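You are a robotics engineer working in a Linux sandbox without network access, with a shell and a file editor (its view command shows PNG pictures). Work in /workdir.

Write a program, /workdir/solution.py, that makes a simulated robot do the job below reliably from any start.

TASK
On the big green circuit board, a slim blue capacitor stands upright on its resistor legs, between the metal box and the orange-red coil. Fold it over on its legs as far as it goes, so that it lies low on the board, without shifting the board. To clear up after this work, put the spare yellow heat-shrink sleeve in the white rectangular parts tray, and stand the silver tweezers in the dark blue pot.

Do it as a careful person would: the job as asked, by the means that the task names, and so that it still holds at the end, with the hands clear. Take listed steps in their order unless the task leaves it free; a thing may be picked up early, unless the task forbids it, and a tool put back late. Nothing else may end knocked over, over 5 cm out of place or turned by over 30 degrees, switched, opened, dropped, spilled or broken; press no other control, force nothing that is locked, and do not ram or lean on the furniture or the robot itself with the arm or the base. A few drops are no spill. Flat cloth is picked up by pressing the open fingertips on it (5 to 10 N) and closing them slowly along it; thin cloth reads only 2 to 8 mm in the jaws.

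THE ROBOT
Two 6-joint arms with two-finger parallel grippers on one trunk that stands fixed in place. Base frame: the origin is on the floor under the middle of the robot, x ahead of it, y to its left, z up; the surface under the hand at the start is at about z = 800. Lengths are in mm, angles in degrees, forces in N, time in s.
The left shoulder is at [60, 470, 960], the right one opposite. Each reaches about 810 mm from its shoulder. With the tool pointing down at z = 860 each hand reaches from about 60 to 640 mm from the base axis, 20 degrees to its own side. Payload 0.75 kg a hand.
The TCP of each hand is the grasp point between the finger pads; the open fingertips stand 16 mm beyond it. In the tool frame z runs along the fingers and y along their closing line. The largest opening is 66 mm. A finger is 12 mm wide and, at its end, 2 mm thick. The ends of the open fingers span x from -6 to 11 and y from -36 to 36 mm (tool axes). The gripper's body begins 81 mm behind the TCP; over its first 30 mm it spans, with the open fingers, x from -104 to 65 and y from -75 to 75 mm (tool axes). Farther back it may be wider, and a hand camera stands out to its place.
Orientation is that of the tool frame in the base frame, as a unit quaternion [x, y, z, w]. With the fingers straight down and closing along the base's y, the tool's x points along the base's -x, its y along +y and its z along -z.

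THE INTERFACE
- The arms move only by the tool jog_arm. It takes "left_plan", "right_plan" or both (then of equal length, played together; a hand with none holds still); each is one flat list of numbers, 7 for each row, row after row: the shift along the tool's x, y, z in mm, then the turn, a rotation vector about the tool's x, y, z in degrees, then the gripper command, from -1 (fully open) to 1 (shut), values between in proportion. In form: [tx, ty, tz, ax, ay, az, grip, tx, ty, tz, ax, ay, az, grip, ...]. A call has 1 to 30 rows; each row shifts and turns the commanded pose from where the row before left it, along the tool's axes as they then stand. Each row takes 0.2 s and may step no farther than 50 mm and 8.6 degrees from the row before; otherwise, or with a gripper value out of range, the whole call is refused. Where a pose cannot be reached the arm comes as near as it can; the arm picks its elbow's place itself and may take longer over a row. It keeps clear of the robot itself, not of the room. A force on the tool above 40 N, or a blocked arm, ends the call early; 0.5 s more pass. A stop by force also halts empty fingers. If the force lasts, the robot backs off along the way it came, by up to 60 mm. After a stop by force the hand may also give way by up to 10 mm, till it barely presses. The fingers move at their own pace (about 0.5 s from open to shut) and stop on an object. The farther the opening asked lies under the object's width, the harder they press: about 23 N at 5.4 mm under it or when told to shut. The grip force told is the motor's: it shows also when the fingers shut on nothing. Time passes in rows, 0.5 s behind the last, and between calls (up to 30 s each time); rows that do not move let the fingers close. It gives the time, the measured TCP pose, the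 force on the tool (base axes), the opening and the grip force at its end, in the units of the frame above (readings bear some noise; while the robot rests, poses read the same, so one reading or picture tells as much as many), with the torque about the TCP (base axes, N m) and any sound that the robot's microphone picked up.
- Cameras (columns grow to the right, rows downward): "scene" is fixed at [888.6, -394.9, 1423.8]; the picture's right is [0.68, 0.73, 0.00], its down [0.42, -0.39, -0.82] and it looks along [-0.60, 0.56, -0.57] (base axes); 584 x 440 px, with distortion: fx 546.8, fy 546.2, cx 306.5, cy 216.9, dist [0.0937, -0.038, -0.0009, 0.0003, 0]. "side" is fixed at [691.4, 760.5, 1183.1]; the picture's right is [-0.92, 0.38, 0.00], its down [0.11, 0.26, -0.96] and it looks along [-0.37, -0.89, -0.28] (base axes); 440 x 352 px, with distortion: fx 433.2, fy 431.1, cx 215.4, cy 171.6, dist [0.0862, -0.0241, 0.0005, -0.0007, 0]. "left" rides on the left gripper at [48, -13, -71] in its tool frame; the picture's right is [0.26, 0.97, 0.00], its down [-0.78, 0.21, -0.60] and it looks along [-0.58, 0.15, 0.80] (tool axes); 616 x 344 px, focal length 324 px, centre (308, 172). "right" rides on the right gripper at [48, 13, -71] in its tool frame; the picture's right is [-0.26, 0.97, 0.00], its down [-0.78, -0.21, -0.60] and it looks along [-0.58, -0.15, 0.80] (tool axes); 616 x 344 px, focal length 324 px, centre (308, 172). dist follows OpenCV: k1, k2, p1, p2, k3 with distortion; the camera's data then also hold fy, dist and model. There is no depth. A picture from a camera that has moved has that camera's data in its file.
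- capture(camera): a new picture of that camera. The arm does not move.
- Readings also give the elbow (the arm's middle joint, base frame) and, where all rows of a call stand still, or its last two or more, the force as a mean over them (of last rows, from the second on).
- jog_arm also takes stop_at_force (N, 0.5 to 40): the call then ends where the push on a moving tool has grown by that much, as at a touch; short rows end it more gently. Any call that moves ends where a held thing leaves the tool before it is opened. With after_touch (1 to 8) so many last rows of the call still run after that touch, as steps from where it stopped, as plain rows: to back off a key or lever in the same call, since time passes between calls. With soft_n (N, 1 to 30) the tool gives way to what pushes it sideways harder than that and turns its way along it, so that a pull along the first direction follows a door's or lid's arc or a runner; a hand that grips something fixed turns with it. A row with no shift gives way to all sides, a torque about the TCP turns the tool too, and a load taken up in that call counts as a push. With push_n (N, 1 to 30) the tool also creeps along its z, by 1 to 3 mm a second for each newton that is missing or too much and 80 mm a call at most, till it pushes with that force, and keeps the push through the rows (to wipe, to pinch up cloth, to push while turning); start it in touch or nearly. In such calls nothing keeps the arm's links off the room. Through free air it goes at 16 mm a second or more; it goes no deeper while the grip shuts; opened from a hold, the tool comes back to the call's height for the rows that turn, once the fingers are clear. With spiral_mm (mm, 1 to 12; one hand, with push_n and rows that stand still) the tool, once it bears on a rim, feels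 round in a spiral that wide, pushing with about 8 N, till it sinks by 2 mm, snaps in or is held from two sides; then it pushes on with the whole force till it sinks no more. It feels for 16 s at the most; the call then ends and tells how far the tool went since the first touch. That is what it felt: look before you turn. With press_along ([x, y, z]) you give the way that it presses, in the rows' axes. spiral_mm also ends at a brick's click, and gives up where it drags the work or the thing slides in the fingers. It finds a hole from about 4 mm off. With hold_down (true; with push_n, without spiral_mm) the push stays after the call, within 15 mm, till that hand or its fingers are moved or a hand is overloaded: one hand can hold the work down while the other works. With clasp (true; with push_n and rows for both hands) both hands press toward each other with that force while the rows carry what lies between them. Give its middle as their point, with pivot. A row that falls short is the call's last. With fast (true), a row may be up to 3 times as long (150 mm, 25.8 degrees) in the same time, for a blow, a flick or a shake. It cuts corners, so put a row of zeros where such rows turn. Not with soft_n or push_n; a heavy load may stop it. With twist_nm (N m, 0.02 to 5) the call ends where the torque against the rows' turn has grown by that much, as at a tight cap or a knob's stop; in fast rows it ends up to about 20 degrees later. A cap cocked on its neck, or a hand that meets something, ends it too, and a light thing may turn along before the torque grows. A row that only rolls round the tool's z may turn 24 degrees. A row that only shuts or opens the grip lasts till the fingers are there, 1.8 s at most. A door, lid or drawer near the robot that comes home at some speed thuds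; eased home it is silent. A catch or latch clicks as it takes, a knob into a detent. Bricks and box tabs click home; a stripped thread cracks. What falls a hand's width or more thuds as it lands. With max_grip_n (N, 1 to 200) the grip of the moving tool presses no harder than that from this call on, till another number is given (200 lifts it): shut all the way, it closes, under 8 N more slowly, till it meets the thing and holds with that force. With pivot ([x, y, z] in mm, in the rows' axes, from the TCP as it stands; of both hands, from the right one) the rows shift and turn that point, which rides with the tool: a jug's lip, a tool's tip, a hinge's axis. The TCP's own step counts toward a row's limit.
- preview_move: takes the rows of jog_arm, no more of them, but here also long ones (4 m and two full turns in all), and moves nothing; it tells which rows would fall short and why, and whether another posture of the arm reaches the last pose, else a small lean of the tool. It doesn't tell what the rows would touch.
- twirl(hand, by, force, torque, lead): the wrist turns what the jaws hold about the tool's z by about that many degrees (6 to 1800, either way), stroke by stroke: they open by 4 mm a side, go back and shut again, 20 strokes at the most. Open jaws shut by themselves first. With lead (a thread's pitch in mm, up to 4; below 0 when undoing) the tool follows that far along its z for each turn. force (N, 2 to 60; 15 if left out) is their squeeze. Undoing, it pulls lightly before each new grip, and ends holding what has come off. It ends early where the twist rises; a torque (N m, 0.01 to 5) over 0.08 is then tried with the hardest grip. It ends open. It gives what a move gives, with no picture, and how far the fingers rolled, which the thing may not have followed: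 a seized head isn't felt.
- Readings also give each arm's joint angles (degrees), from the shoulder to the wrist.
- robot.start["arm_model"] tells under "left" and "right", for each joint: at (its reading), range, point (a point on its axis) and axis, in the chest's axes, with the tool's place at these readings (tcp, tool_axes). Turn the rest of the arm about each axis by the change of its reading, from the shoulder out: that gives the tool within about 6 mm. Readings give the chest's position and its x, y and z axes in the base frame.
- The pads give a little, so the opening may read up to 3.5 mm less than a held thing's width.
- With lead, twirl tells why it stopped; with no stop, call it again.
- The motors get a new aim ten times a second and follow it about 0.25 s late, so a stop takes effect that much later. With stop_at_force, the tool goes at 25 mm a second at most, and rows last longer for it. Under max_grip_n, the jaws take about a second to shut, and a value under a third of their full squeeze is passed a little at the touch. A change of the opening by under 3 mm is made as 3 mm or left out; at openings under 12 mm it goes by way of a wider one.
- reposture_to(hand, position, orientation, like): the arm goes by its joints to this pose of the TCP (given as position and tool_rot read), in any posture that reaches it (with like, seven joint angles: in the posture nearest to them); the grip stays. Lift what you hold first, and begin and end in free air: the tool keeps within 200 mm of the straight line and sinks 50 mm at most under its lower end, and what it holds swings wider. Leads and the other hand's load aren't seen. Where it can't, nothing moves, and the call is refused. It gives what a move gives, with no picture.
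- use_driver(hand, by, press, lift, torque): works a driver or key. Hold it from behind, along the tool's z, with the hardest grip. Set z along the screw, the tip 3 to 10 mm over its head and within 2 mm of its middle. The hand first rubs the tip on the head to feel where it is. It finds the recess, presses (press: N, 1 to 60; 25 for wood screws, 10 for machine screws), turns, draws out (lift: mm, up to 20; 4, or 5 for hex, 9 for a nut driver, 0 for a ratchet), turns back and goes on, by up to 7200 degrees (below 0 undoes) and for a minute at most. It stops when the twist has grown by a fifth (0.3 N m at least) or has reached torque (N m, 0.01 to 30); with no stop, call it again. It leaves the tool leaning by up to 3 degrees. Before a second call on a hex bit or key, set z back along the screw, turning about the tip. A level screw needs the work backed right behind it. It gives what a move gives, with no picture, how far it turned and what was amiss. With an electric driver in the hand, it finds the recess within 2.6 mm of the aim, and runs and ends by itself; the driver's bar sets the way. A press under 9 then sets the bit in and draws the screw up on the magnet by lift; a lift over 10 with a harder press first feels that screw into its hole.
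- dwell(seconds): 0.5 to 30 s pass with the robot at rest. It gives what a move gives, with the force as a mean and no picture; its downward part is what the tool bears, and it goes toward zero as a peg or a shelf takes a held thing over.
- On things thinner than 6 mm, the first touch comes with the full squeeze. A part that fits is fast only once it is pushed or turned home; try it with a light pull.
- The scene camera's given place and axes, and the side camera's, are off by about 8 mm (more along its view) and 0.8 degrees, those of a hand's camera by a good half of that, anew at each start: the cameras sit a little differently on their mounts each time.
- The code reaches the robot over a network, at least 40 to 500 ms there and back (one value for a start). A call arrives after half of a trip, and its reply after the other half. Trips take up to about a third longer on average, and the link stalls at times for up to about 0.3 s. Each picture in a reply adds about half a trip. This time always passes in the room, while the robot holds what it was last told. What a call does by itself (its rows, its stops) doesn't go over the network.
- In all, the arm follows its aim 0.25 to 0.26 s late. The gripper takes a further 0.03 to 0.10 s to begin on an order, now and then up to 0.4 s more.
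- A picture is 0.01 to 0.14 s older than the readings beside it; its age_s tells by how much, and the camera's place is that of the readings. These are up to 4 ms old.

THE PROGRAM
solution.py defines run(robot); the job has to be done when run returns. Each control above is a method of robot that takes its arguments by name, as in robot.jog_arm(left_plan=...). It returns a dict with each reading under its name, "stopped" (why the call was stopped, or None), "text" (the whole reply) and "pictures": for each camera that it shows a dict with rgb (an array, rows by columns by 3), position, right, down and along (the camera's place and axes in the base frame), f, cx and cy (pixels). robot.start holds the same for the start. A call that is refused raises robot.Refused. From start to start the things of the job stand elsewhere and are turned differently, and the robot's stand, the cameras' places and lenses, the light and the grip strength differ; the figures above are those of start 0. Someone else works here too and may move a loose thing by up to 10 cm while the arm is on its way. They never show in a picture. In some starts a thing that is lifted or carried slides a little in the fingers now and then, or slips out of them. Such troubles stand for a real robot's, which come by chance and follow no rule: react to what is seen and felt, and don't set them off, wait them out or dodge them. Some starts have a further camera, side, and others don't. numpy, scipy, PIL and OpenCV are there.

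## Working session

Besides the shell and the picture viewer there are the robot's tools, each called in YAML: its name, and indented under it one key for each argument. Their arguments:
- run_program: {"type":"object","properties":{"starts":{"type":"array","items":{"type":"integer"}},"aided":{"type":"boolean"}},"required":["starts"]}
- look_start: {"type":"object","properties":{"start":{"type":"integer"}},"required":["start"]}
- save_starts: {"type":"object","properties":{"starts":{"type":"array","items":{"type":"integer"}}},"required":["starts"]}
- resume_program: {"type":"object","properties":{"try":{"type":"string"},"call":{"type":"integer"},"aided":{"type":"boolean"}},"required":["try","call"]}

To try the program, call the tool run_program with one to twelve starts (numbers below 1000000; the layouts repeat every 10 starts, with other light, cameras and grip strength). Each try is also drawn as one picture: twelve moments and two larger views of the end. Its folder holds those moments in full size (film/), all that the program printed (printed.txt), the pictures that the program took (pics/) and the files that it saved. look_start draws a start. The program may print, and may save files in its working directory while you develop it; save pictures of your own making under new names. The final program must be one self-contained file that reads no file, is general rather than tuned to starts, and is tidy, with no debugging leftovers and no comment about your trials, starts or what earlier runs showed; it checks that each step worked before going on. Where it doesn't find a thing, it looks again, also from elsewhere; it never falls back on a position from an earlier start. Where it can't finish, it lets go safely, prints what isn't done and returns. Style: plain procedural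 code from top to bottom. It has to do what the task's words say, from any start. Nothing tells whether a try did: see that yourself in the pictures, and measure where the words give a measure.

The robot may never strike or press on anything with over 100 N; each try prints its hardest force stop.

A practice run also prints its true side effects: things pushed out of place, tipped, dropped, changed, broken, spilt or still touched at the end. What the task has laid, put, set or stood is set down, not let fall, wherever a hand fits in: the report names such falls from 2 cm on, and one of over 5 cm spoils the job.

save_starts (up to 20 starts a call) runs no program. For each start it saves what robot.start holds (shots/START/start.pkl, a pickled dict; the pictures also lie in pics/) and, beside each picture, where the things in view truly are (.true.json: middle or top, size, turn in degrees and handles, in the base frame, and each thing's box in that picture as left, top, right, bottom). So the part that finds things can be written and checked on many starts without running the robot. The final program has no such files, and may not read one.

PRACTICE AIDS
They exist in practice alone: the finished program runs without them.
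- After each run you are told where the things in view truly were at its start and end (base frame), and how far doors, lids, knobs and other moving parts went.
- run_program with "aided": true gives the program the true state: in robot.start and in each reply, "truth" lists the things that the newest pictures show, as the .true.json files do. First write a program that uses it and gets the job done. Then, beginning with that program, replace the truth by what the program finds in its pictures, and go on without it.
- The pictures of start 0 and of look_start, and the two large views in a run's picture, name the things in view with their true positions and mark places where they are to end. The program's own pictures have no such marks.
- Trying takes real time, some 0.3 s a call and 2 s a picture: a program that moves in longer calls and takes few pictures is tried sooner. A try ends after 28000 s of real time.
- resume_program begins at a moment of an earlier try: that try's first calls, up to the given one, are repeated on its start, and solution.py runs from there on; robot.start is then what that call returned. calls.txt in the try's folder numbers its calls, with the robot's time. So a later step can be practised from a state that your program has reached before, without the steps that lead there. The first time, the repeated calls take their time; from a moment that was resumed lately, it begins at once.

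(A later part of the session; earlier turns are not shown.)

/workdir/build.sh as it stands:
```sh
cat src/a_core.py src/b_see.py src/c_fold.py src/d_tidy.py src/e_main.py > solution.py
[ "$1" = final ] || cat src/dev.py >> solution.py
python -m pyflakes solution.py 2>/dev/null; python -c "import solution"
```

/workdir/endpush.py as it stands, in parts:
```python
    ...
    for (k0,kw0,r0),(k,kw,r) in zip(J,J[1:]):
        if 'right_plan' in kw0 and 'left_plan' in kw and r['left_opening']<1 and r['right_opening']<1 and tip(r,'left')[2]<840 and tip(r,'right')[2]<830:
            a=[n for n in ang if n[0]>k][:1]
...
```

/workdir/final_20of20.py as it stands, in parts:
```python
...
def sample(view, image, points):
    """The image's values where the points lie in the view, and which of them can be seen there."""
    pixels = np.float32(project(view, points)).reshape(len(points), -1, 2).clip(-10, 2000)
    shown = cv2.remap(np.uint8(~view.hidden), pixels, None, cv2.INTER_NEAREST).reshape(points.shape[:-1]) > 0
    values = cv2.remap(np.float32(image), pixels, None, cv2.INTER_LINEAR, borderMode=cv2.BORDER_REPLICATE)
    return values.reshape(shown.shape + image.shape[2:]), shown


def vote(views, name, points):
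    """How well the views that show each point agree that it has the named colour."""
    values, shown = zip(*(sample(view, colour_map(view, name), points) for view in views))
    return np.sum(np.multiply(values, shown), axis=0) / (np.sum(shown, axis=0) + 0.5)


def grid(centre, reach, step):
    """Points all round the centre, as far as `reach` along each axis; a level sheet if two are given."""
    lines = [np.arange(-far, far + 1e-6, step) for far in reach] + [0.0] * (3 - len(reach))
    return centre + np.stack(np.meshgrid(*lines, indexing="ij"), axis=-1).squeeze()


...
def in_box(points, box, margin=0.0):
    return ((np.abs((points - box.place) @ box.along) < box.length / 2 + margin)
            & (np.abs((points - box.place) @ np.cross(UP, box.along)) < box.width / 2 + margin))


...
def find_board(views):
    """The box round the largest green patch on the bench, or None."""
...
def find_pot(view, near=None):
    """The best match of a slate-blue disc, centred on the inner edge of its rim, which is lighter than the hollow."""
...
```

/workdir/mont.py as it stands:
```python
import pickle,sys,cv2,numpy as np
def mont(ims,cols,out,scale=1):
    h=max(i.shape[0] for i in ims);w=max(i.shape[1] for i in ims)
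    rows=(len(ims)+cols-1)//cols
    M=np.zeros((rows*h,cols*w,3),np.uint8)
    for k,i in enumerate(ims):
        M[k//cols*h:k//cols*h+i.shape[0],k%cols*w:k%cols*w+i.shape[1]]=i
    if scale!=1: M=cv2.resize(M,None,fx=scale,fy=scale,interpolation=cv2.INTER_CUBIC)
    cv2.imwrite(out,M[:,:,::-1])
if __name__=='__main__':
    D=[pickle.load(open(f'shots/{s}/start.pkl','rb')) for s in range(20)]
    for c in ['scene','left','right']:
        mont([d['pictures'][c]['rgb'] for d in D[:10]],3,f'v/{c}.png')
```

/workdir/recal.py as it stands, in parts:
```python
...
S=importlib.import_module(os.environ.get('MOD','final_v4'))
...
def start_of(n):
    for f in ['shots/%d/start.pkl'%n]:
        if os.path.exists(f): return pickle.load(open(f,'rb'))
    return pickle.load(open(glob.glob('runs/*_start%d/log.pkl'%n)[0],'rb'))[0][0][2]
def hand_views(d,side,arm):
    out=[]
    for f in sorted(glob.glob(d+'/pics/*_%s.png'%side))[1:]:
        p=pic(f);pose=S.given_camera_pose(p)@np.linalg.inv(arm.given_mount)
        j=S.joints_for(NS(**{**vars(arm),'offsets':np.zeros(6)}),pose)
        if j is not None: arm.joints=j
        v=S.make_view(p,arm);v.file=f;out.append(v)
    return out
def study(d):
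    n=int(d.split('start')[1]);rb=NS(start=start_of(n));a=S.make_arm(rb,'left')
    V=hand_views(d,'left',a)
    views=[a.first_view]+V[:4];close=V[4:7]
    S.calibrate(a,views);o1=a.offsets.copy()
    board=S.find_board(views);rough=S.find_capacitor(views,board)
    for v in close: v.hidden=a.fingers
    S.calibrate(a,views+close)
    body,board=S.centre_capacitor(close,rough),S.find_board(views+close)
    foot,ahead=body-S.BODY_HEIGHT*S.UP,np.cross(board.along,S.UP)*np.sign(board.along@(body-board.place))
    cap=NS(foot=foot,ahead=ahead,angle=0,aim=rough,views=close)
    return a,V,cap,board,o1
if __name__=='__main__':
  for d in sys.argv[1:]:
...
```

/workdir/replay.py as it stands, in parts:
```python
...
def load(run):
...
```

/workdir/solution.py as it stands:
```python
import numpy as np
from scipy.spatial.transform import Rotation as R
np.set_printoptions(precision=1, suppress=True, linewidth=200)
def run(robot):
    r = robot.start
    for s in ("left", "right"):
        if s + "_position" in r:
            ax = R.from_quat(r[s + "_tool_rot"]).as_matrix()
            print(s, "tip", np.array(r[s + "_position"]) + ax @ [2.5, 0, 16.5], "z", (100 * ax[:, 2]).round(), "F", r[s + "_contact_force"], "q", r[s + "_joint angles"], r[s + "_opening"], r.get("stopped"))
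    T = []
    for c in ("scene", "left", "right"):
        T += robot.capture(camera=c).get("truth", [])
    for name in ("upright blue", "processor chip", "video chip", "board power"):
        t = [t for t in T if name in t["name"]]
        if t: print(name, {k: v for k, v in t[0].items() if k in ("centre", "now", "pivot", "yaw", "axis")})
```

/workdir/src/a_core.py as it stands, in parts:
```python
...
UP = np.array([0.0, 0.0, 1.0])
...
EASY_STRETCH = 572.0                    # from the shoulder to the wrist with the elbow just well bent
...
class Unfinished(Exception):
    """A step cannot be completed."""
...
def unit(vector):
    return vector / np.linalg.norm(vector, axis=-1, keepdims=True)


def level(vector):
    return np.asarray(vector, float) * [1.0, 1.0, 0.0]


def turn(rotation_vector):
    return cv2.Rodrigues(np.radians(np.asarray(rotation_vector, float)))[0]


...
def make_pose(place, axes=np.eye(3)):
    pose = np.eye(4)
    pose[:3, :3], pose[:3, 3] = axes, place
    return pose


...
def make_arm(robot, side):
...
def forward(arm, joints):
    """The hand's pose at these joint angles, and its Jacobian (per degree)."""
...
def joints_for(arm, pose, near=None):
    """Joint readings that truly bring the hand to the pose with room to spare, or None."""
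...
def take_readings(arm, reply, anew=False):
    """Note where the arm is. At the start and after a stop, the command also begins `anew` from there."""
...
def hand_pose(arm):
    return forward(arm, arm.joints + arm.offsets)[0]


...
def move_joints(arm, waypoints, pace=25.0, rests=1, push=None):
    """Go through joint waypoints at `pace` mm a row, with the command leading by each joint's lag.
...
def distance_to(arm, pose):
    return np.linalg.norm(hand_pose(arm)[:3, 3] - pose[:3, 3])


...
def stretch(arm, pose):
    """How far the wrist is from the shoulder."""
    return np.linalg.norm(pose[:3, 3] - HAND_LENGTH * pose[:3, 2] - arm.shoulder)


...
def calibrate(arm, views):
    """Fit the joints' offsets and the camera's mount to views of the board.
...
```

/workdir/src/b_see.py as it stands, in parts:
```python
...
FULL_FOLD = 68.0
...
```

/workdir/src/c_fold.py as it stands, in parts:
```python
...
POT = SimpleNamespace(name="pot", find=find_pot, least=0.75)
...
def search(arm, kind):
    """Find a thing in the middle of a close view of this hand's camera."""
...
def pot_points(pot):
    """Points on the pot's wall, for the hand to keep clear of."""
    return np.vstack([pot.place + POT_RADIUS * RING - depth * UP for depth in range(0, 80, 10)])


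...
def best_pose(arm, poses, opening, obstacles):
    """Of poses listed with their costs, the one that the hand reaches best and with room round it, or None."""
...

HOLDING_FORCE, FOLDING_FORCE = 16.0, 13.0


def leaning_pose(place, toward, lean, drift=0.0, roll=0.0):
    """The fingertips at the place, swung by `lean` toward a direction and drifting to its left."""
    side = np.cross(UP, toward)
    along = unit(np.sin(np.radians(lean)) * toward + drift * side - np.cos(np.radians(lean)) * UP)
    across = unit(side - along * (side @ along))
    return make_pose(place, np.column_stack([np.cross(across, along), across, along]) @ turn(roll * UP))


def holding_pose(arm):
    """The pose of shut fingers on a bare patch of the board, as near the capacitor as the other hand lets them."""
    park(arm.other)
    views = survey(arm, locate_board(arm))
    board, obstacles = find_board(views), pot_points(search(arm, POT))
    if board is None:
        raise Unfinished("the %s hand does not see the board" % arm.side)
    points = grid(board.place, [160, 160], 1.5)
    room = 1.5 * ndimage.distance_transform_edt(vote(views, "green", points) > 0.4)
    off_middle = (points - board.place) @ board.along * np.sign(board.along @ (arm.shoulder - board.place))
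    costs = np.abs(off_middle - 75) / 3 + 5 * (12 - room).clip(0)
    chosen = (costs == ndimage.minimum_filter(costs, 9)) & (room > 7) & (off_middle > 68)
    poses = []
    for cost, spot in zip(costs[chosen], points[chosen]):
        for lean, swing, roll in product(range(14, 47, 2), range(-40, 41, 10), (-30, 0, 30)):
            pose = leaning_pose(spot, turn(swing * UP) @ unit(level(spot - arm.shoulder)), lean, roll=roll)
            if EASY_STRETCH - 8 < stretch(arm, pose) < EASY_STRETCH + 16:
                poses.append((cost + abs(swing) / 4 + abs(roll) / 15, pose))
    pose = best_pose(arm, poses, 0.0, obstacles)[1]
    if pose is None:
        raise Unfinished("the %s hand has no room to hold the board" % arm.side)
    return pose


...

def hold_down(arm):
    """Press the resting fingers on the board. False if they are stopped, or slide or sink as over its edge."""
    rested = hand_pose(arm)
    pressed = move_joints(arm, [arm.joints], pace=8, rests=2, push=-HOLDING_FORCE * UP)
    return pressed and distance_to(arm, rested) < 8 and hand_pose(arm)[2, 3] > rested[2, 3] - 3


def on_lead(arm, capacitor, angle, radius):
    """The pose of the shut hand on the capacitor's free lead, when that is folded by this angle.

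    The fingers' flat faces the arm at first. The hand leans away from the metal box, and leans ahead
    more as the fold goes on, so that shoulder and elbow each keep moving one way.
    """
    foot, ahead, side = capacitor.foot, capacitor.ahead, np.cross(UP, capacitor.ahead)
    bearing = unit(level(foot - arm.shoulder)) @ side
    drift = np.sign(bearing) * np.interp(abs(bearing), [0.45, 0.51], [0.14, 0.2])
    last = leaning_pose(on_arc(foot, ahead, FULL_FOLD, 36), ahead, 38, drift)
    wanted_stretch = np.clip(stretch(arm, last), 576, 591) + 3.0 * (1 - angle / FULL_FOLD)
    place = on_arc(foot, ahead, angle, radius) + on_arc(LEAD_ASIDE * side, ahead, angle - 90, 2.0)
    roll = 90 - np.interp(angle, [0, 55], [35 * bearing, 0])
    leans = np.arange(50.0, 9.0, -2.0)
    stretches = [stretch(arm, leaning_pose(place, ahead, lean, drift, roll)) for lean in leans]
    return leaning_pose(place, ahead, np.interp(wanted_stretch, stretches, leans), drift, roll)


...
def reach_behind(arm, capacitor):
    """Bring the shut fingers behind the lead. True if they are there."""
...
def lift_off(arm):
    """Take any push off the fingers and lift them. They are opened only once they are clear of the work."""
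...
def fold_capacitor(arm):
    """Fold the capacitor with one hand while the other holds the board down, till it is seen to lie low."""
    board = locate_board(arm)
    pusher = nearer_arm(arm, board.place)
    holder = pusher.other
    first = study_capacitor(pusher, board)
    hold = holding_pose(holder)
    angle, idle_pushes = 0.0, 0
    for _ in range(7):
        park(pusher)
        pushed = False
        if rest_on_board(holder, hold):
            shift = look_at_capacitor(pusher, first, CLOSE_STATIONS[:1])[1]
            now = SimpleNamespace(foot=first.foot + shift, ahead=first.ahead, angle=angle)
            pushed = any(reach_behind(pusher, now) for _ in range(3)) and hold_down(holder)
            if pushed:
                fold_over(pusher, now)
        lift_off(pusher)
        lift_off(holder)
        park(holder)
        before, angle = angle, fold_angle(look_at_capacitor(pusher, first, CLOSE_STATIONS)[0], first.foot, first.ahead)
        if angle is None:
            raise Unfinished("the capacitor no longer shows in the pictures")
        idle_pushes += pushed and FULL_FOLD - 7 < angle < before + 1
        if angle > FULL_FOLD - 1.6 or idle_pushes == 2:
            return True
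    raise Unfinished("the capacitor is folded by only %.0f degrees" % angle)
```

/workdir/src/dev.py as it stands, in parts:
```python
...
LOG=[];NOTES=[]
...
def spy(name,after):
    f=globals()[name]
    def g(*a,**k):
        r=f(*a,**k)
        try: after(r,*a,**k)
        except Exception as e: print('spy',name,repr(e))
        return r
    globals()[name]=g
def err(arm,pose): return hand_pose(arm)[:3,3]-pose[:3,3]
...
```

View /workdir/v/rect.png

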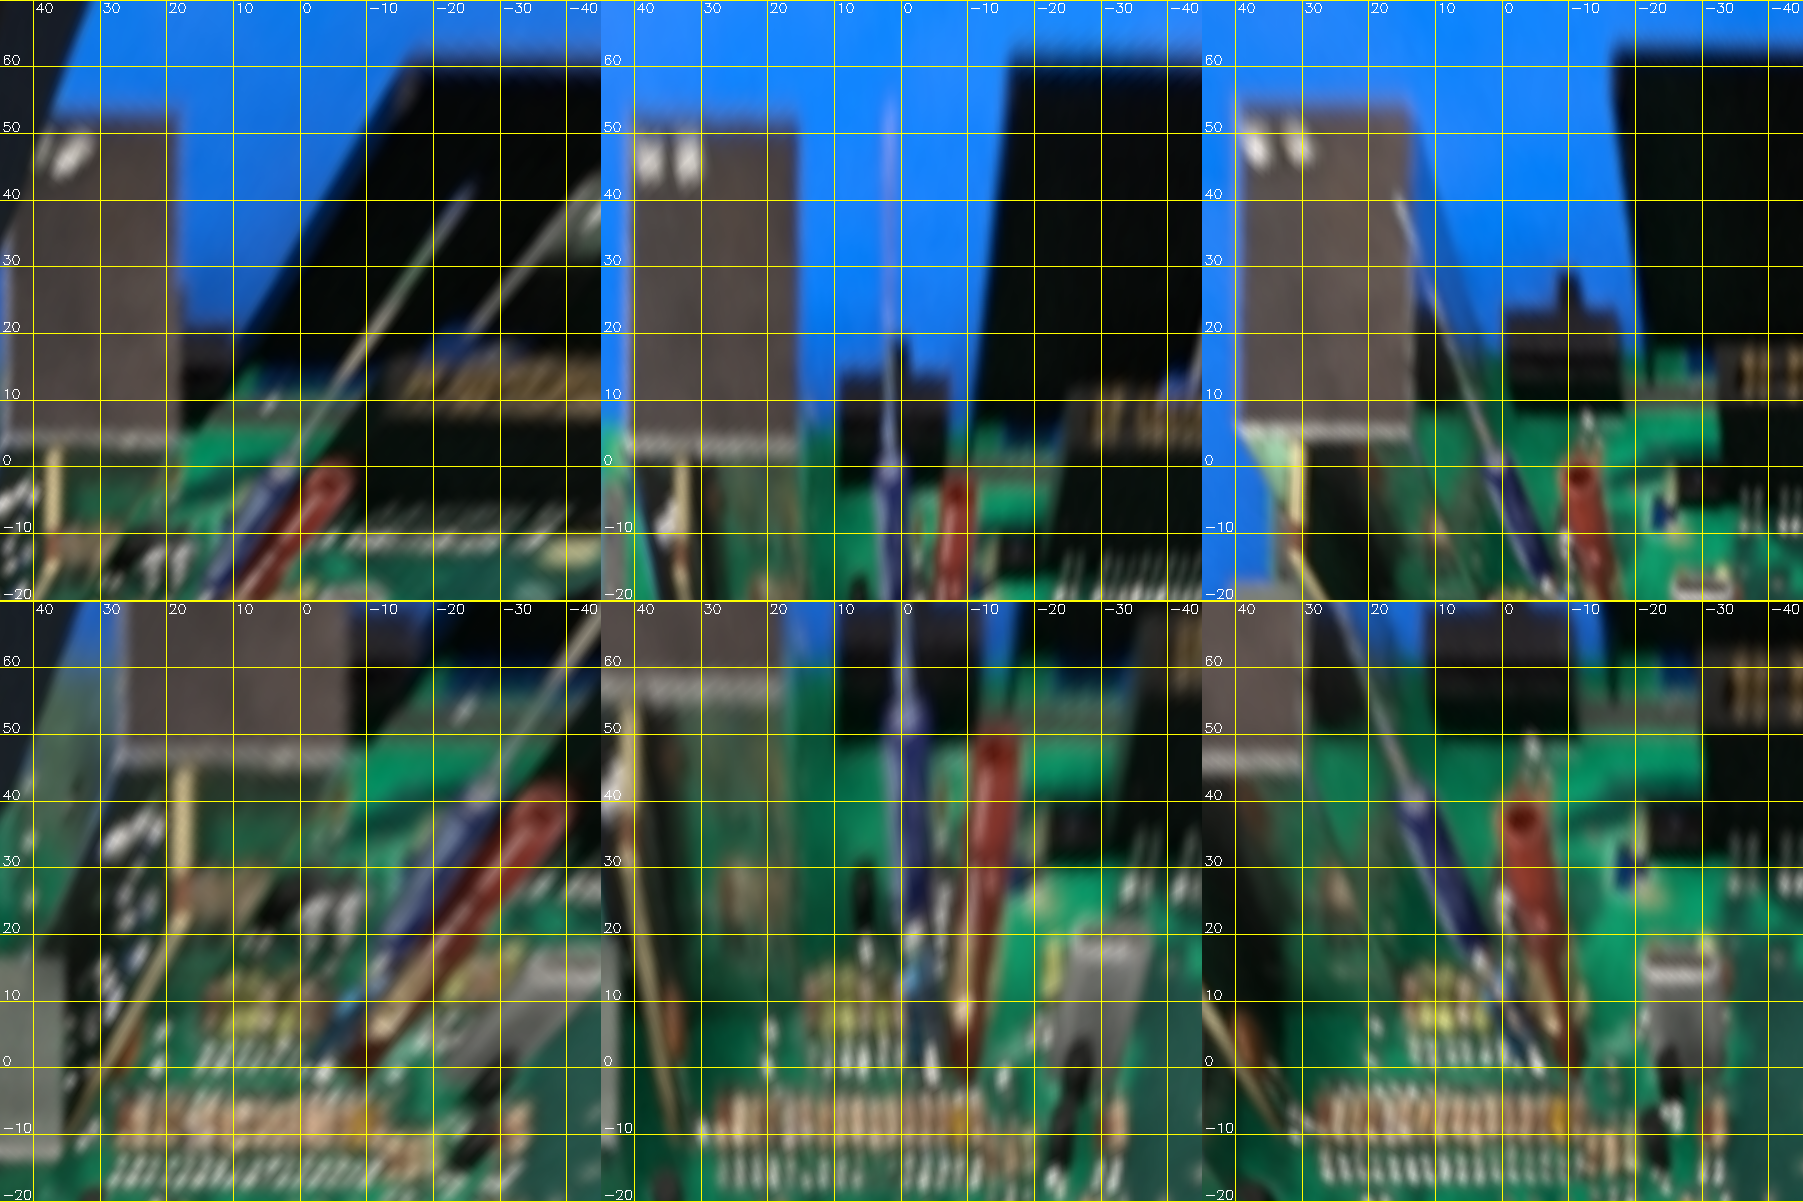

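```bash
cd /workdir && cat > holds.py <<'EOF'
from recal import *
from scipy.spatial.transform import Rotation as R
from multiprocessing import Pool
np.set_printoptions(precision=1,suppress=True,linewidth=220)
def one(d):
  try:
    n=int(d.split('start')[1]);LOG=None
    if os.path.exists(d+'/log.pkl'): LOG=pickle.load(open(d+'/log.pkl','rb'))[0]
    rb=NS(start=LOG[0][2] if LOG else start_of(n));a=S.make_arm(rb,'right');a.other=None
    V=hand_views(d,'right',a)
    views=[a.first_view]+V[:4];S.calibrate(a,views)
    board=S.find_board(views)
    pv=V[4];pv.pose=S.forward(a,pv.joints+a.offsets)[0]@a.mount;pv.hidden=a.fingers
    pot=S.find_pot(pv)
    S.park=lambda *x:0;S.survey=lambda *x:views;S.locate_board=lambda *x:0;S.search=lambda *x:pot
    pose=S.holding_pose(a);j=S.joints_for(a,pose)
    across=np.cross(board.along,S.UP);across*=np.sign(across[0])
    rel=lambda p:np.array([(p-board.place)@across+board.width/2,(p-board.place)@np.cross(S.UP,across),p[2]])
    out='%s w %.0f aim %s lean %.0f q %s read %s'%(d[5:],board.width,rel(pose[:3,3]),np.degrees(np.arccos(-pose[2,2])),j[[1,2,4]],S.forward(a,j)[0][:3,3])
    if LOG:
        k0=[k for k,(n,kw,r) in enumerate(LOG) if n=='jog_arm' and 'right_plan' in kw and r['right_opening']<1][:5]
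        for k in k0[1:]:
            a.joints=j;S.take_readings(a,LOG[k][2]);out+=' | %s'%(rel(S.hand_pose(a)[:3,3])-rel(pose[:3,3]))
    pickle.dump((pose,board,[NS(rgb=v.rgb,pose=v.pose,lens=v.lens,hidden=v.hidden) for v in views],pot.place,{k:v for k,v in vars(a).items() if k not in('robot','first_view')}),open('v/hold_%s.pkl'%d[5:],'wb'))
    return out
  except Exception as e: return d+' '+repr(e)
if __name__=='__main__':
    D=sorted(sum([glob.glob('runs/%s*'%p) for p in sys.argv[1:]],[]))
    for o in Pool(4).imap(one,D): print(o)
EOF
nproc; OMP_NUM_THREADS=1 python holds.py 067_start520 067_start522 068 055 056 057
```

```text
2
055_start3052 w 160 aim [ 12.  -75.1 805.5] lean 26 q [54.3 52.4 44.1] read [570.8 -37.3 811.3] | [ 7.8  6.4 25.3] | [ 4.6  2.2 16.1] | [-2.4 -1.3  2. ] | [-6.1 -2.   2.3]
055_start32 w 165 aim [ 24.7 -78.7 805.5] lean 26 q [55.3 50.3 44.9] read [577.5 -38.4 812.1] | [ 4.2 11.2 29.3] | [1.7 1.9 7.7] | [-0.8 -0.6  1.4] | [-3.6 -2.8  0.9]
055_start40 w 151 aim [ 12.  -79.2 805.5] lean 32 q [59.6 43.2 44.3] read [574.1   0.5 810.7] | [ 5.7  7.4 29.9] | [ 1.7  1.7 10.8] | [0.1 0.3 2. ] | [-1.1 -1.   1.6]
055_start44 w 156 aim [ 12.5 -74.7 805.5] lean 46 q [63.  43.8 27.8] read [578.1  49.6 802.7] | [ 6.7  7.1 38.5] | [0.9 0.7 8.5] | [1.6 1.9 5.3] | [-2.1  0.3  5.4]
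055_start47 w 156 aim [ 12.6 -74.9 805.5] lean 28 q [54.8 51.8 45.3] read [574.1 -45.2 807.3] | [ 8.2  7.4 28.7] | [ 2.6  2.1 10.9] | [-0.9 -0.7  0.7] | [-2.1 -1.8  0.6]
055_start8057 w 164 aim [ 17.  -77.8 805.5] lean 28 q [55.1 51.5 45.3] read [574.9 -45.7 805.1] | [ 7.3  8.4 34.1] | [2.5 2.3 9.7] | [ 0.2 -1.3  2.9] | [-1.6 -3.   2.4]
056_start16 w 157 aim [ 13.2 -77.5 805.5] lean 38 q [56.6 51.9 33.3] read [581.4  -3.7 808.9] | [ 6.3  8.1 32.7] | [0.5 1.5 8.7] | [1.6 0.7 3.4] | [ 0.3 -0.5  3.2]
056_start3052 w 160 aim [ 11.9 -76.6 805.5] lean 26 q [54.2 52.6 43.8] read [570.8 -37.2 811.3] | [ 8.4  6.4 30.5] | [ 1.4  2.1 12.9] | [-3.5 -1.1  2. ] | [-5.4 -2.1  1.5]
056_start32 w 165 aim [ 16.1 -76.7 805.5] lean 24 q [56.2 48.1 48.4] read [571.4 -36.7 810.8] | [ 3.4 10.4 26.4] | [1.5 2.4 8.7] | [1.  0.3 2.2] | [-0.2 -1.   1.5]
056_start52 w 163 aim [ 15.1 -76.7 805.5] lean 26 q [54.1 52.5 43.8] read [570.8 -36.1 812.9] | [ 6.8  6.6 27.2] | [-0.2  2.   8.6] | [-0.1  0.1  0.7] | [-1.5 -0.6  0.3]
056_start57 w 157 aim [ 13.2 -74.8 805.5] lean 28 q [55.1 51.2 45.8] read [573.8 -44.2 807.1] | [ 5.5  9.3 30.4] | [ 4.8  2.1 11.1] | [-0.7  0.5  0.7] | [-2.3 -0.3  1. ]
056_start62 w 166 aim [ 11.5 -77.5 805.5] lean 26 q [55.  51.2 44.6] read [571.9 -35.6 809.2] | [ 3.  11.1 27.1] | [ 3.1  3.7 11.5] | [-0.   1.4  4.1] | [-2.2 -0.5  3.7]
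056_start67 w 150 aim [ 20.  -79.  805.5] lean 28 q [55.2 50.7 45.8] read [578.7 -47.2 808.8] | [ 8.7  7.2 28.3] | [ 1.8  2.9 11.5] | [-2.6 -0.6 -0.7] | [-3.8 -2.1 -0.8]
056_start72 w 158 aim [ 10.3 -76.1 805.5] lean 26 q [54.5 52.1 44. ] read [571.4 -36.4 810.5] | [ 2.9  9.4 28.2] | [1.6 2.3 9.3] | [0.4 0.4 3.1] | [-0.7 -0.5  2.7]
057_start13 w 160 aim [ 10.8 -75.3 805.5] lean 36 q [56.5 52.4 31.5] read [569.1  15.2 811.7] | [ 4.8 10.4 28. ] | [ 3.7  1.3 11.8] | [0.8 1.4 3.9] | [-1.9 -0.3  3.4]
057_start3052 w 160 aim [ 11.5 -76.  805.5] lean 26 q [54.7 51.7 44.4] read [570.9 -35.9 810.3] | [ 9.3  6.6 27.6] | [ 2.8  2.4 14. ] | [-0.7 -1.   3. ] | [-2.1 -1.4  2.4]
057_start40 w 155 aim [ 20.  -79.  805.5] lean 34 q [59.6 44.1 41.4] read [582.4  -0.8 810.6] | [ 6.9  7.1 33.7] | [ 0.2 -0.6  6.7] | [-0.  -0.7  2.5] | [-2.7 -3.4  1.9]
057_start44 w 158 aim [ 11.2 -75.3 805.5] lean 46 q [62.5 44.8 27.3] read [576.6  49.  803.2] | [ 6.2  9.2 38.9] | [ 1.9  1.  13.7] | [0.1 1.8 5.1] | [-2.5 -0.3  4.7]
057_start47 w 158 aim [ 10.3 -76.1 805.5] lean 28 q [54.7 52.  45.3] read [572.9 -45.2 806.3] | [ 7.6  6.9 27.6] | [ 3.2  1.9 10.1] | [ 0.1 -0.1  1.5] | [-1.2 -1.2  1.8]
057_start57 w 160 aim [ 11.5 -77.5 805.5] lean 28 q [55.3 50.7 46.2] read [573.5 -43.5 806.3] | [ 7.1  8.8 31.3] | [2.2 2.5 9.3] | [ 0.4 -0.8  1.8] | [-1.5 -2.5  1.6]
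057_start8057 w 166 aim [ 16.5 -77.8 805.5] lean 28 q [55.6 50.5 46.1] read [575.8 -45.2 804.8] | [ 4.6  6.6 26.3] | [ 2.3  4.1 13.1] | [1.3 0.6 3.2] | [1.3 0.2 3. ]
067_start520 w 156 aim [ 11.3 -74.7 805.5] lean 32 q [59.3 43.8 44. ] read [571.8   1.6 811.3]
067_start522 w 166 aim [ 13.  -77.5 805.5] lean 26 q [54.6 51.8 44. ] read [572.7 -36.6 811.5]
068_start520 w 156 aim [ 20.5 -76.  805.5] lean 34 q [59.4 44.3 41.3] read [581.3  -0.1 811.7] | [ 5.6  6.6 28.3] | [ 2.8  2.7 13.7] | [0.2 0.7 1.3] | [-1.3 -0.2  0.9]
068_start522 w 166 aim [ 14.5 -77.5 805.5] lean 26 q [54.6 51.8 44. ] read [572.7 -36.4 811.4] | [ 5.5  9.7 27.9] | [3.  0.6 9. ] | [-0.4  0.3  2.2] | [-2.6 -0.7  1.6]
```

```bash
cd /workdir && cat > holdmap.py <<'EOF'
from recal import *
import cv2
from scipy import ndimage
from mont import mont
ims=[]
for name in sys.argv[1:]:
    pose,board,views,pot,_=pickle.load(open('v/hold_%s.pkl'%name,'rb'))
    across=np.cross(board.along,S.UP);across*=np.sign(across[0]);side=np.cross(S.UP,across)
    g=S.grid(np.zeros(3),[60,75],0.25)[::-1,::-1]
    P=board.place+(g[...,0:1]-35)*across+(g[...,1:2]-75)*side
    im=np.uint8(S.sample(views[3],views[3].rgb,P)[0]).copy()
    gr=S.vote(views,'green',P)
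    room=0.25*ndimage.distance_transform_edt(gr>0.4)
    im2=np.uint8(np.dstack([room*15,gr*255,(room>7)*255]).clip(0,255))
    for m in (im,im2):
        d=np.linalg.norm(S.level(P-pose[:3,3]),axis=2);r,c=np.unravel_index(d.argmin(),d.shape);cv2.circle(m,(int(c),int(r)),20,(255,0,0),2)
        for u in range(0,61,10):
            r=int((60-(u-board.width/2+35))/0.25);cv2.line(m,(0,r),(30,r),(255,255,0),1);cv2.putText(m,str(u),(32,r+4),0,0.45,(255,255,255),1)
        for w in range(-140,0,20):
            c=int((75-(w+75))/0.25);cv2.line(m,(c,0),(c,20),(255,255,0),1);cv2.putText(m,str(w),(c-15,34),0,0.45,(255,255,255),1)
    ims.append((im,im2))
mont([a for a,b in ims]+[b for a,b in ims],len(ims),'v/holdmap.png')
EOF
python holdmap.py start520 start522 start44
```

```text
Traceback (most recent call last):
  File "/workdir/holdmap.py", line 7, in <module>
    pose,board,views,pot,_=pickle.load(open('v/hold_%s.pkl'%name,'rb'))
                                       ~~~~^^^^^^^^^^^^^^^^^^^^^^^^^^^
FileNotFoundError: [Errno 2] No such file or directory: 'v/hold_start520.pkl'
```

View /workdir/v/holdmap.png

```text
The path /workdir/v/holdmap.png does not exist. Please provide a valid path.
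```

```bash
cd /workdir && ls v/hold_* | head -30 | tr '\n' ' '; python holdmap.py 067_start520 067_start522 055_start44
```

```text
v/hold_055_start3052.pkl v/hold_055_start32.pkl v/hold_055_start40.pkl v/hold_055_start44.pkl v/hold_055_start47.pkl v/hold_055_start8057.pkl v/hold_056_start16.pkl v/hold_056_start3052.pkl v/hold_056_start32.pkl v/hold_056_start52.pkl v/hold_056_start57.pkl v/hold_056_start62.pkl v/hold_056_start67.pkl v/hold_056_start72.pkl v/hold_057_start13.pkl v/hold_057_start3052.pkl v/hold_057_start40.pkl v/hold_057_start44.pkl v/hold_057_start47.pkl v/hold_057_start57.pkl v/hold_057_start8057.pkl v/hold_067_start520.pkl v/hold_067_start522.pkl v/hold_068_start520.pkl v/hold_068_start522.pkl 
```

View /workdir/v/holdmap.png

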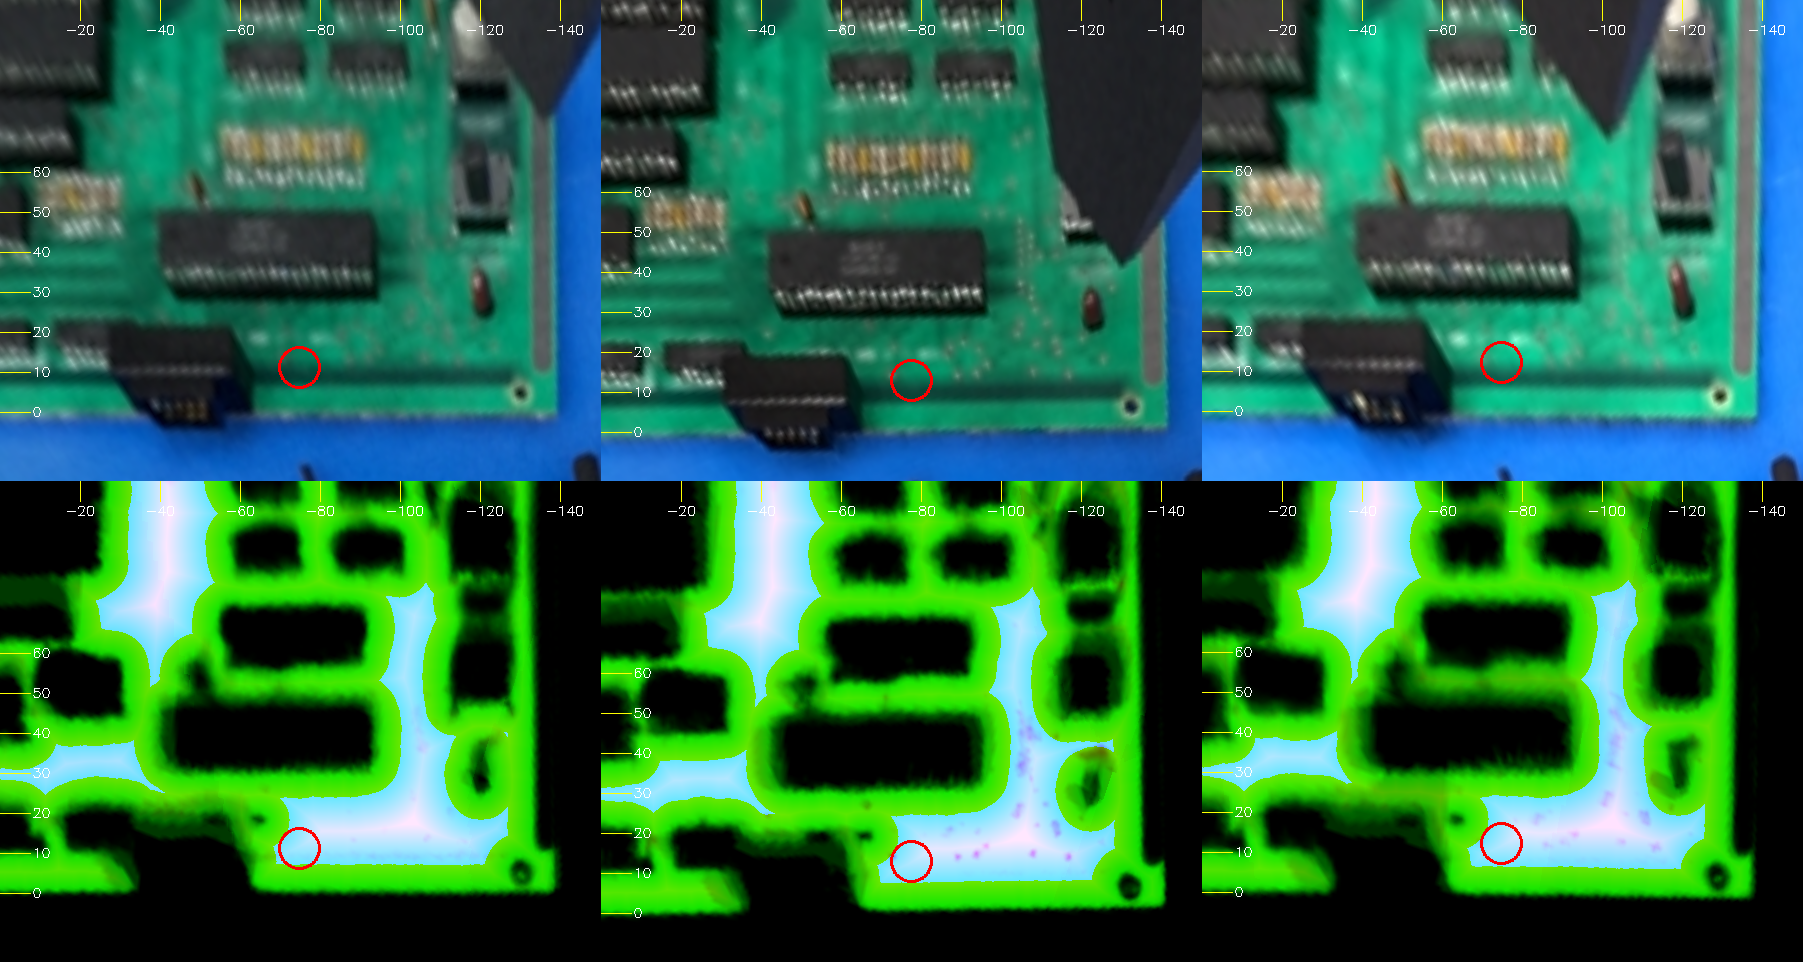

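```bash
cd /workdir && cat > boxclear.py <<'EOF'
from recal import *
np.set_printoptions(precision=1,suppress=True,linewidth=220)
rb=NS(start=start_of(0));a=S.make_arm(rb,'left')
s=np.linspace(0,60,121)[:,None,None];t=np.linspace(-1,1,21)[None,:,None]
A=5+0.36*s;B=2+0.36*s
F=np.concatenate([np.concatenate(np.broadcast_arrays(x,y,-s),2).reshape(-1,3) for x,y in ((A*t,B),(A*t,-B),(A,B*t),(-A,B*t))])
def gaps(pose,foot):
    P=F@pose[:3,:3].T+pose[:3,3]-foot
    m=(P[:,2]<26)&(P[:,0]>9)
    box=15.5-P[m,1].max() if m.any() else 99
    coil=np.hypot(np.hypot(P[:,0],P[:,1]+9.5),(P[:,2]-26).clip(0)).min()-2.5
    return box,coil,P[m,1].min() if m.any() else 0
for y in (107,157,207):
    foot=np.array([663.,y,806]);cap=NS(foot=foot,ahead=np.array([1.,0,0]))
    for r in (42,36):
      p0=S.on_lead(a,cap,68,r)
      print(y,r,'z',p0[:3,2].round(2),'x',p0[:3,0].round(2),[ (d,np.round(gaps(p0@S.make_pose([0,0,0],S.turn(d*S.UP)),foot)[0],1).item()) for d in (-60,-45,-30,-15,0,15,30,45,60)])
    for ang in (-10,0,20,40,55,60,68):
      p0=S.on_lead(a,cap,ang,42);print('   ',ang,'lean %.0f'%np.degrees(np.arccos(-p0[2,2])),S.joints_for(a,p0),np.round(gaps(p0,foot),1))
EOF
python boxclear.py
```

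```text
107 42 z [ 0.7 -0.2 -0.7] x [ 0.1  1.  -0.1] [(-60, -4.7), (-45, -3.0), (-30, -1.0), (-15, -3.9), (0, -5.4), (15, -4.5), (30, -2.4), (45, 0.1), (60, 2.7)]
107 36 z [ 0.6 -0.2 -0.7] x [ 0.1  1.  -0.1] [(-60, -6.8), (-45, -5.1), (-30, -2.8), (-15, -3.7), (0, -6.2), (15, -6.7), (30, -4.8), (45, -2.3), (60, 0.7)]
    -10 lean 29 [ 32.9  60.7  33.1  -5.6  57.2 -76.1] [99.  17.3  0. ]
    0 lean 32 [ 32.9  60.7  33.6  -7.   54.8 -75.7] [99.  15.3  0. ]
    20 lean 36 [ 32.9  61.4  34.2 -10.2  49.8 -67.9] [99.  15.4  0. ]
    40 lean 40 [ 32.9  62.6  34.8 -13.6  44.7 -59.6] [99. 16.  0.]
    55 lean 42 [ 32.8  63.7  35.4 -16.3  41.  -53. ] [ 5.4 12.7 -2.6]
    60 lean 43 [ 32.8  64.1  35.6 -17.2  39.9 -52.4] [ 1.5 10.7 -3.5]
    68 lean 44 [ 32.8  64.7  35.9 -18.6  38.2 -51.3] [-5.4  6.9 -5.1]
157 42 z [ 0.6 -0.1 -0.8] x [ 0.1  1.  -0.1] [(-60, -2.3), (-45, -1.4), (-30, 0.1), (-15, -0.7), (0, -2.3), (15, -2.2), (30, -0.8), (45, 1.3), (60, 3.4)]
157 36 z [ 0.6 -0.1 -0.8] x [ 0.1  1.  -0.1] [(-60, -3.9), (-45, -3.0), (-30, -1.5), (-15, -1.4), (0, -3.8), (15, -4.0), (30, -2.8), (45, -0.7), (60, 1.8)]
    -10 lean 26 [ 29.1  54.9  43.2  -5.   56.2 -77.1] [99.  17.1  0. ]
    0 lean 28 [ 29.1  55.   43.5  -6.3  53.9 -76.6] [99.  15.3  0. ]
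    20 lean 32 [ 29.1  55.7  44.   -9.1  49.  -69.5] [99.  15.5  0. ]
    40 lean 36 [ 29.1  56.9  44.5 -12.2  44.1 -61.9] [99.  16.7  0. ]
    55 lean 38 [ 29.1  58.   44.8 -14.5  40.7 -56. ] [ 6.3 14.  -2.7]
    60 lean 39 [ 29.   58.4  45.  -15.2  39.6 -55.4] [ 3.3 12.3 -3.8]
    68 lean 40 [ 29.   59.   45.2 -16.4  38.  -54.5] [-2.3  8.8 -5.6]
207 42 z [ 0.5 -0.1 -0.8] x [ 0.1  1.  -0.1] [(-60, -0.6), (-45, -0.3), (-30, 0.8), (-15, 1.5), (0, -0.1), (15, -0.6), (30, 0.2), (45, 1.7), (60, 3.8)]
207 36 z [ 0.5 -0.1 -0.8] x [ 0.1  1.  -0.1] [(-60, -2.1), (-45, -1.9), (-30, -0.7), (-15, 0.3), (0, -1.6), (15, -2.1), (30, -1.7), (45, 0.1), (60, 1.9)]
    -10 lean 21 [ 24.   53.2  45.   -0.4  61.2 -81.2] [99.  16.9  0. ]
    0 lean 23 [ 24.   53.2  45.3  -1.3  59.  -81. ] [99.  15.5  0. ]
    20 lean 26 [ 24.   53.8  45.7  -3.3  54.2 -75.4] [99.  15.8  0. ]
    40 lean 30 [ 24.   54.8  46.2  -5.2  49.4 -69.6] [99.  18.4  0. ]
    55 lean 32 [ 23.9  55.8  46.5  -6.6  46.1 -65.1] [ 6.6 17.  -2.7]
    60 lean 33 [ 23.9  56.2  46.7  -7.   45.  -64.9] [ 4.1 15.7 -3.5]
    68 lean 33 [ 23.9  56.7  46.9  -7.6  43.5 -64.5] [-0.1 12.9 -5.3]
```

```bash
cd /workdir && cat > edit9.py <<'EOF'
p='src/c_fold.py';s=open(p).read()
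def rep(a,b):
    global s
    assert s.count(a)==1,a
    s=s.replace(a,b)
rep('''    """The pose of shut fingers on a bare patch of the board, as near the capacitor as the other hand lets them."""''',
    '''    """The pose of shut fingers on bare board: well in from its edge, and just out of the other hand's way."""''')
rep('''    costs = np.abs(off_middle - 75) / 3 + 5 * (12 - room).clip(0)
    chosen = (costs == ndimage.minimum_filter(costs, 9)) & (room > 7) & (off_middle > 68)
''','''    usable = in_box(points, board, -EDGE_MARGIN) & (room > 5) & (off_middle > 68)
    costs = np.where(usable, np.abs(off_middle - 78) / 3 + 2 * (10 - room).clip(0), np.inf)
    chosen = usable & (costs == ndimage.minimum_filter(costs, 9))
''')
rep('range(14, 47, 2)','range(14, 51, 2)')
rep('''HOLDING_FORCE, FOLDING_FORCE = 16.0, 13.0
''','''HOLDING_FORCE, FOLDING_FORCE = 16.0, 13.0
EDGE_MARGIN = 19.5                      # of the holding fingers from the board's edge; pressing draws them toward it
''')
rep('''def hold_down(arm):
    """Press the resting fingers on the board. False if they are stopped, or slide or sink as over its edge."""
    rested = hand_pose(arm)
    pressed = move_joints(arm, [arm.joints], pace=8, rests=2, push=-HOLDING_FORCE * UP)
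    return pressed and distance_to(arm, rested) < 8 and hand_pose(arm)[2, 3] > rested[2, 3] - 3
''','''def hold_down(arm, pose):
    """Press the resting fingers on the board. False if they are stopped, or slide too far from the pose."""
    pressed = move_joints(arm, [arm.joints], pace=8, rests=2, push=-HOLDING_FORCE * UP)
    return pressed and np.linalg.norm(level(hand_pose(arm)[:3, 3] - pose[:3, 3])) < EDGE_MARGIN / 2
''')
rep('''    The fingers' flat faces the arm at first. The hand leans away from the metal box, and leans ahead
    more as the fold goes on, so that shoulder and elbow each keep moving one way.
''','''    The fingers' flat faces the arm at first; a hand that comes from over the metal box then rolls to pass beside it.
    It leans ahead more as the fold goes on, so that shoulder and elbow each keep moving one way.
''')
rep('''    roll = 90 - np.interp(angle, [0, 55], [35 * bearing, 0])
''','''    roll = 90 + np.interp(angle, [0, 55], [-35 * bearing, 43 * (bearing < 0)])
''')
rep('''            now = SimpleNamespace(foot=first.foot + shift, ahead=first.ahead, angle=angle)
            pushed = any(reach_behind(pusher, now) for _ in range(3)) and hold_down(holder)
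''','''            aside = (0.0, -2.5, 2.5)[idle_pushes % 3] * np.cross(UP, first.ahead)
            now = SimpleNamespace(foot=first.foot + shift + aside, ahead=first.ahead, angle=angle)
            pushed = any(reach_behind(pusher, now) for _ in range(3)) and hold_down(holder, hold)
''')
rep('''        idle_pushes += pushed and FULL_FOLD - 7 < angle < before + 1
        if angle > FULL_FOLD - 1.6 or idle_pushes == 2:
''','''        idle_pushes += pushed and angle < before + 1.5
        if angle > FULL_FOLD - (1.6 if idle_pushes < 2 else 3.6):
''')
open(p,'w').write(s)
EOF
python edit9.py && cat > src/exp5.py <<'EOF'

import os
RNG=np.random.default_rng(int.from_bytes(os.urandom(4),'little'))
ERR=np.array([RNG.uniform(-1.5,1.5),RNG.choice([-1,1])*RNG.uniform(LOW,HIGH),RNG.uniform(-1.5,1.5)])
_ol=on_lead
def on_lead(arm,c,angle,radius): return _ol(arm,SimpleNamespace(foot=c.foot+ERR,ahead=c.ahead),angle,radius)
class End(BaseException): pass
_fo=fold_over
def fold_over(arm,c):
    h=arm.other;b=err(h,HOLD[0]);_fo(arm,c)
    p=_ol(arm,c,68,42);F=np.array(LOG[-1][2][arm.side+'_contact_force'])
    print('ERR',ERR,'end',err(arm,p),'F',F,'q',arm.joints,'hold',b,err(h,HOLD[0]),'lean',round(np.degrees(np.arccos(-HOLD[0][2,2]))),h.joints[2].round())
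    lift_off(h);arm.robot.capture(camera=arm.side);arm.robot.capture(camera='scene');raise End
HOLD=[]
spy('holding_pose',lambda r,a:HOLD.append(r))
_job=job
def job(robot):
    try: _job(robot)
    except End: pass
EOF
cat > mk5.sh <<'EOF'
sh build.sh; echo "LOW,HIGH=$1,$2" >> solution.py; cat src/exp5.py >> solution.py; python -c "import solution"
EOF
sh build.sh final && cp solution.py cur.py && MOD=cur OMP_NUM_THREADS=1 python holds.py 067_start520 067_start522 055_start44 055_start47 057_start13 056_start67 | cut -c1-120; MOD=cur python boxclear.py | grep -v "z \[" ; sh mk5.sh 0 0.01
```

```text
055_start44 w 156 aim [ 21.4 -77.9 805.5] lean 50 q [62.4 47.4 20.9] read [587.1  46.9 802.6] | [-2.3 10.3 38.5] | [-8. 
055_start47 w 156 aim [ 20.1 -78.  805.5] lean 30 q [54.3 53.4 42.1] read [581.4 -48.1 807.3] | [ 0.7 10.5 28.7] | [-4.9
056_start67 w 150 aim [ 20.  -77.5 805.5] lean 28 q [55.5 50.2 46.1] read [578.8 -45.7 808.8] | [ 8.7  5.7 28.3] | [ 1.8
057_start13 w 160 aim [ 19.8 -78.4 805.5] lean 36 q [57.7 49.9 32.7] read [578.2  12.  811.6] | [-4.1 13.5 28. ] | [-5.3
067_start520 w 156 aim [ 20.4 -77.5 805.5] lean 34 q [59.1 45.  41. ] read [581.1  -1.7 811.4]
067_start522 w 166 aim [ 22.  -77.5 805.5] lean 28 q [54.9 51.9 41.7] read [581.5 -36.7 811.9]
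    -10 lean 29 [ 32.9  60.7  33.1  -5.6  57.2 -76.1] [99.  17.3  0. ]
    0 lean 32 [ 32.9  60.7  33.6  -7.   54.8 -75.7] [99.  15.3  0. ]
    20 lean 36 [ 32.9  61.2  34.8 -10.2  49.5 -83.5] [99.  14.9  0. ]
    40 lean 40 [ 32.9  62.2  35.9 -13.8  44.1 -90.7] [99. 15.  0.]
    55 lean 42 [ 32.8  63.2  36.6 -16.6  40.3 -95.6] [ 8.8 13.4 -2.6]
    60 lean 43 [ 32.8  63.6  36.8 -17.5  39.2 -95. ] [ 5.3 12.1 -3.8]
    68 lean 44 [ 32.8  64.2  37.1 -18.9  37.5 -93.9] [-0.3  9.7 -5.8]
    -10 lean 26 [ 29.1  54.9  43.2  -5.   56.2 -77.1] [99.  17.1  0. ]
    0 lean 28 [ 29.1  55.   43.5  -6.3  53.9 -76.6] [99.  15.3  0. ]
    20 lean 32 [ 29.1  55.6  44.4  -9.2  48.8 -85.1] [99. 15.  0.]
    40 lean 36 [ 29.1  56.6  45.2 -12.3  43.6 -93.1] [99.  15.4  0. ]
    55 lean 38 [ 29.1  57.7  45.8 -14.7  40.  -98.7] [ 8.8 13.6 -2.8]
    60 lean 39 [ 29.1  58.   45.9 -15.5  39.  -98.2] [ 5.8 12.4 -4.1]
    68 lean 40 [ 29.   58.7  46.2 -16.6  37.4 -97.3] [ 0.9 10.  -6.2]
    -10 lean 21 [ 24.   53.2  45.   -0.4  61.2 -81.2] [99.  16.9  0. ]
    0 lean 23 [ 24.   53.2  45.3  -1.3  59.  -81. ] [99.  15.5  0. ]
    20 lean 26 [ 24.   53.6  46.2  -3.3  54.  -91. ] [99.  15.2  0. ]
    40 lean 30 [  24.    54.5   47.    -5.3   48.9 -100.8] [99.  16.8  0. ]
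    55 lean 32 [  23.9   55.4   47.6   -6.6   45.4 -108. ] [ 8.8 15.5 -2.7]
    60 lean 33 [  23.9   55.7   47.7   -7.    44.4 -107.8] [ 5.8 14.6 -3.9]
    68 lean 33 [  23.9   56.3   47.9   -7.6   42.9 -107.4] [ 1.6 12.6 -5.9]
```

```bash
cd /workdir && cat > edit10.py <<'EOF'
p='src/c_fold.py';s=open(p).read()
a=s.index('    board, obstacles = find_board(views), pot_points(search(arm, POT))');b=s.index('    pose = best_pose(arm, poses, 0.0, obstacles)[1]')
s=s[:a]+'''    board, pot = find_board(views), search(arm, POT)
    if board is None:
        raise Unfinished("the %s hand does not see the board" % arm.side)
    to_end, to_edge = (way * np.sign(way @ (arm.shoulder - board.place))
                       for way in (board.along, np.cross(UP, board.along)))
    around = grid(board.place, [220, 220], 10.0)
    obstacles, poses = np.vstack([pot_points(pot), around[~in_box(around, board, 30)]]), []
    for off_middle in range(78, 103, 6):
        spot = board.place + off_middle * to_end + (board.width / 2 - EDGE_MARGIN) * to_edge
        cost = off_middle / 2 + 40 * np.mean(vote(views, "green", grid(spot, [6, 6], 1.0)) < 0.3)
        for lean, swing, roll in product(range(14, 47, 2), range(-40, 41, 10), (-30, 0, 30)):
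            pose = leaning_pose(spot, turn(swing * UP) @ unit(level(spot - arm.shoulder)), lean, roll=roll)
            if EASY_STRETCH - 8 < stretch(arm, pose) < EASY_STRETCH + 16:
                poses.append((cost + abs(swing) / 4 + abs(roll) / 15, pose))
'''+s[b:]
s=s.replace('EDGE_MARGIN = 19.5 ','EDGE_MARGIN = 20.0 ')
open(p,'w').write(s)
EOF
python edit10.py && sh build.sh final && cp solution.py cur.py && MOD=cur OMP_NUM_THREADS=1 python holds.py 067_start520 067_start522 055_start44 057_start44 055_start47 057_start13 056_start67 056_start16 055_start32 057_start40| cut -c1-100; sh mk5.sh 0 0.01
```

```text
055_start32 w 165 aim [ 20.  -78.  805.5] lean 26 q [54.4 52.  44. ] read [572.8 -37.5 812.1] | [ 8.
055_start44 w 156 aim [ 20.  -78.  805.5] lean 46 q [64.1 41.6 28.9] read [585.6  46.4 802.7] | [-0.
055_start47 w 156 aim [ 20.  -78.  805.5] lean 30 q [54.3 53.4 42.1] read [581.3 -48.1 807.3] | [ 0.
056_start16 w 157 aim [ 20.  -78.  805.5] lean 38 q [57.9 49.3 34.6] read [588.   -4.1 809. ] | [-0.
056_start67 w 150 aim [ 20.  -78.  805.5] lean 28 q [55.4 50.4 46. ] read [578.8 -46.2 808.8] | [ 8.
057_start13 w 160 aim [ 20.  -78.  805.5] lean 36 q [57.8 49.6 32.9] read [578.4  12.4 811.6] | [-4.
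057_start40 w 155 aim [ 20.  -78.  805.5] lean 34 q [59.9 43.6 41.7] read [582.4   0.3 810.6] | [ 6.
057_start44 w 158 aim [ 20.  -84.  805.5] lean 44 q [63.9 40.9 31.8] read [585.5  40.2 803.2] | [-2.
067_start520 w 156 aim [ 20.  -78.  805.5] lean 32 q [60.7 41.  45.4] read [580.2  -1.8 811.4]
067_start522 w 166 aim [ 20.  -78.  805.5] lean 28 q [54.4 52.9 41.2] read [579.5 -37.2 811.9]
```

```bash
cd /workdir && MOD=cur python holdmap.py 055_start32 056_start67 057_start44
```

```text
(no output)
```

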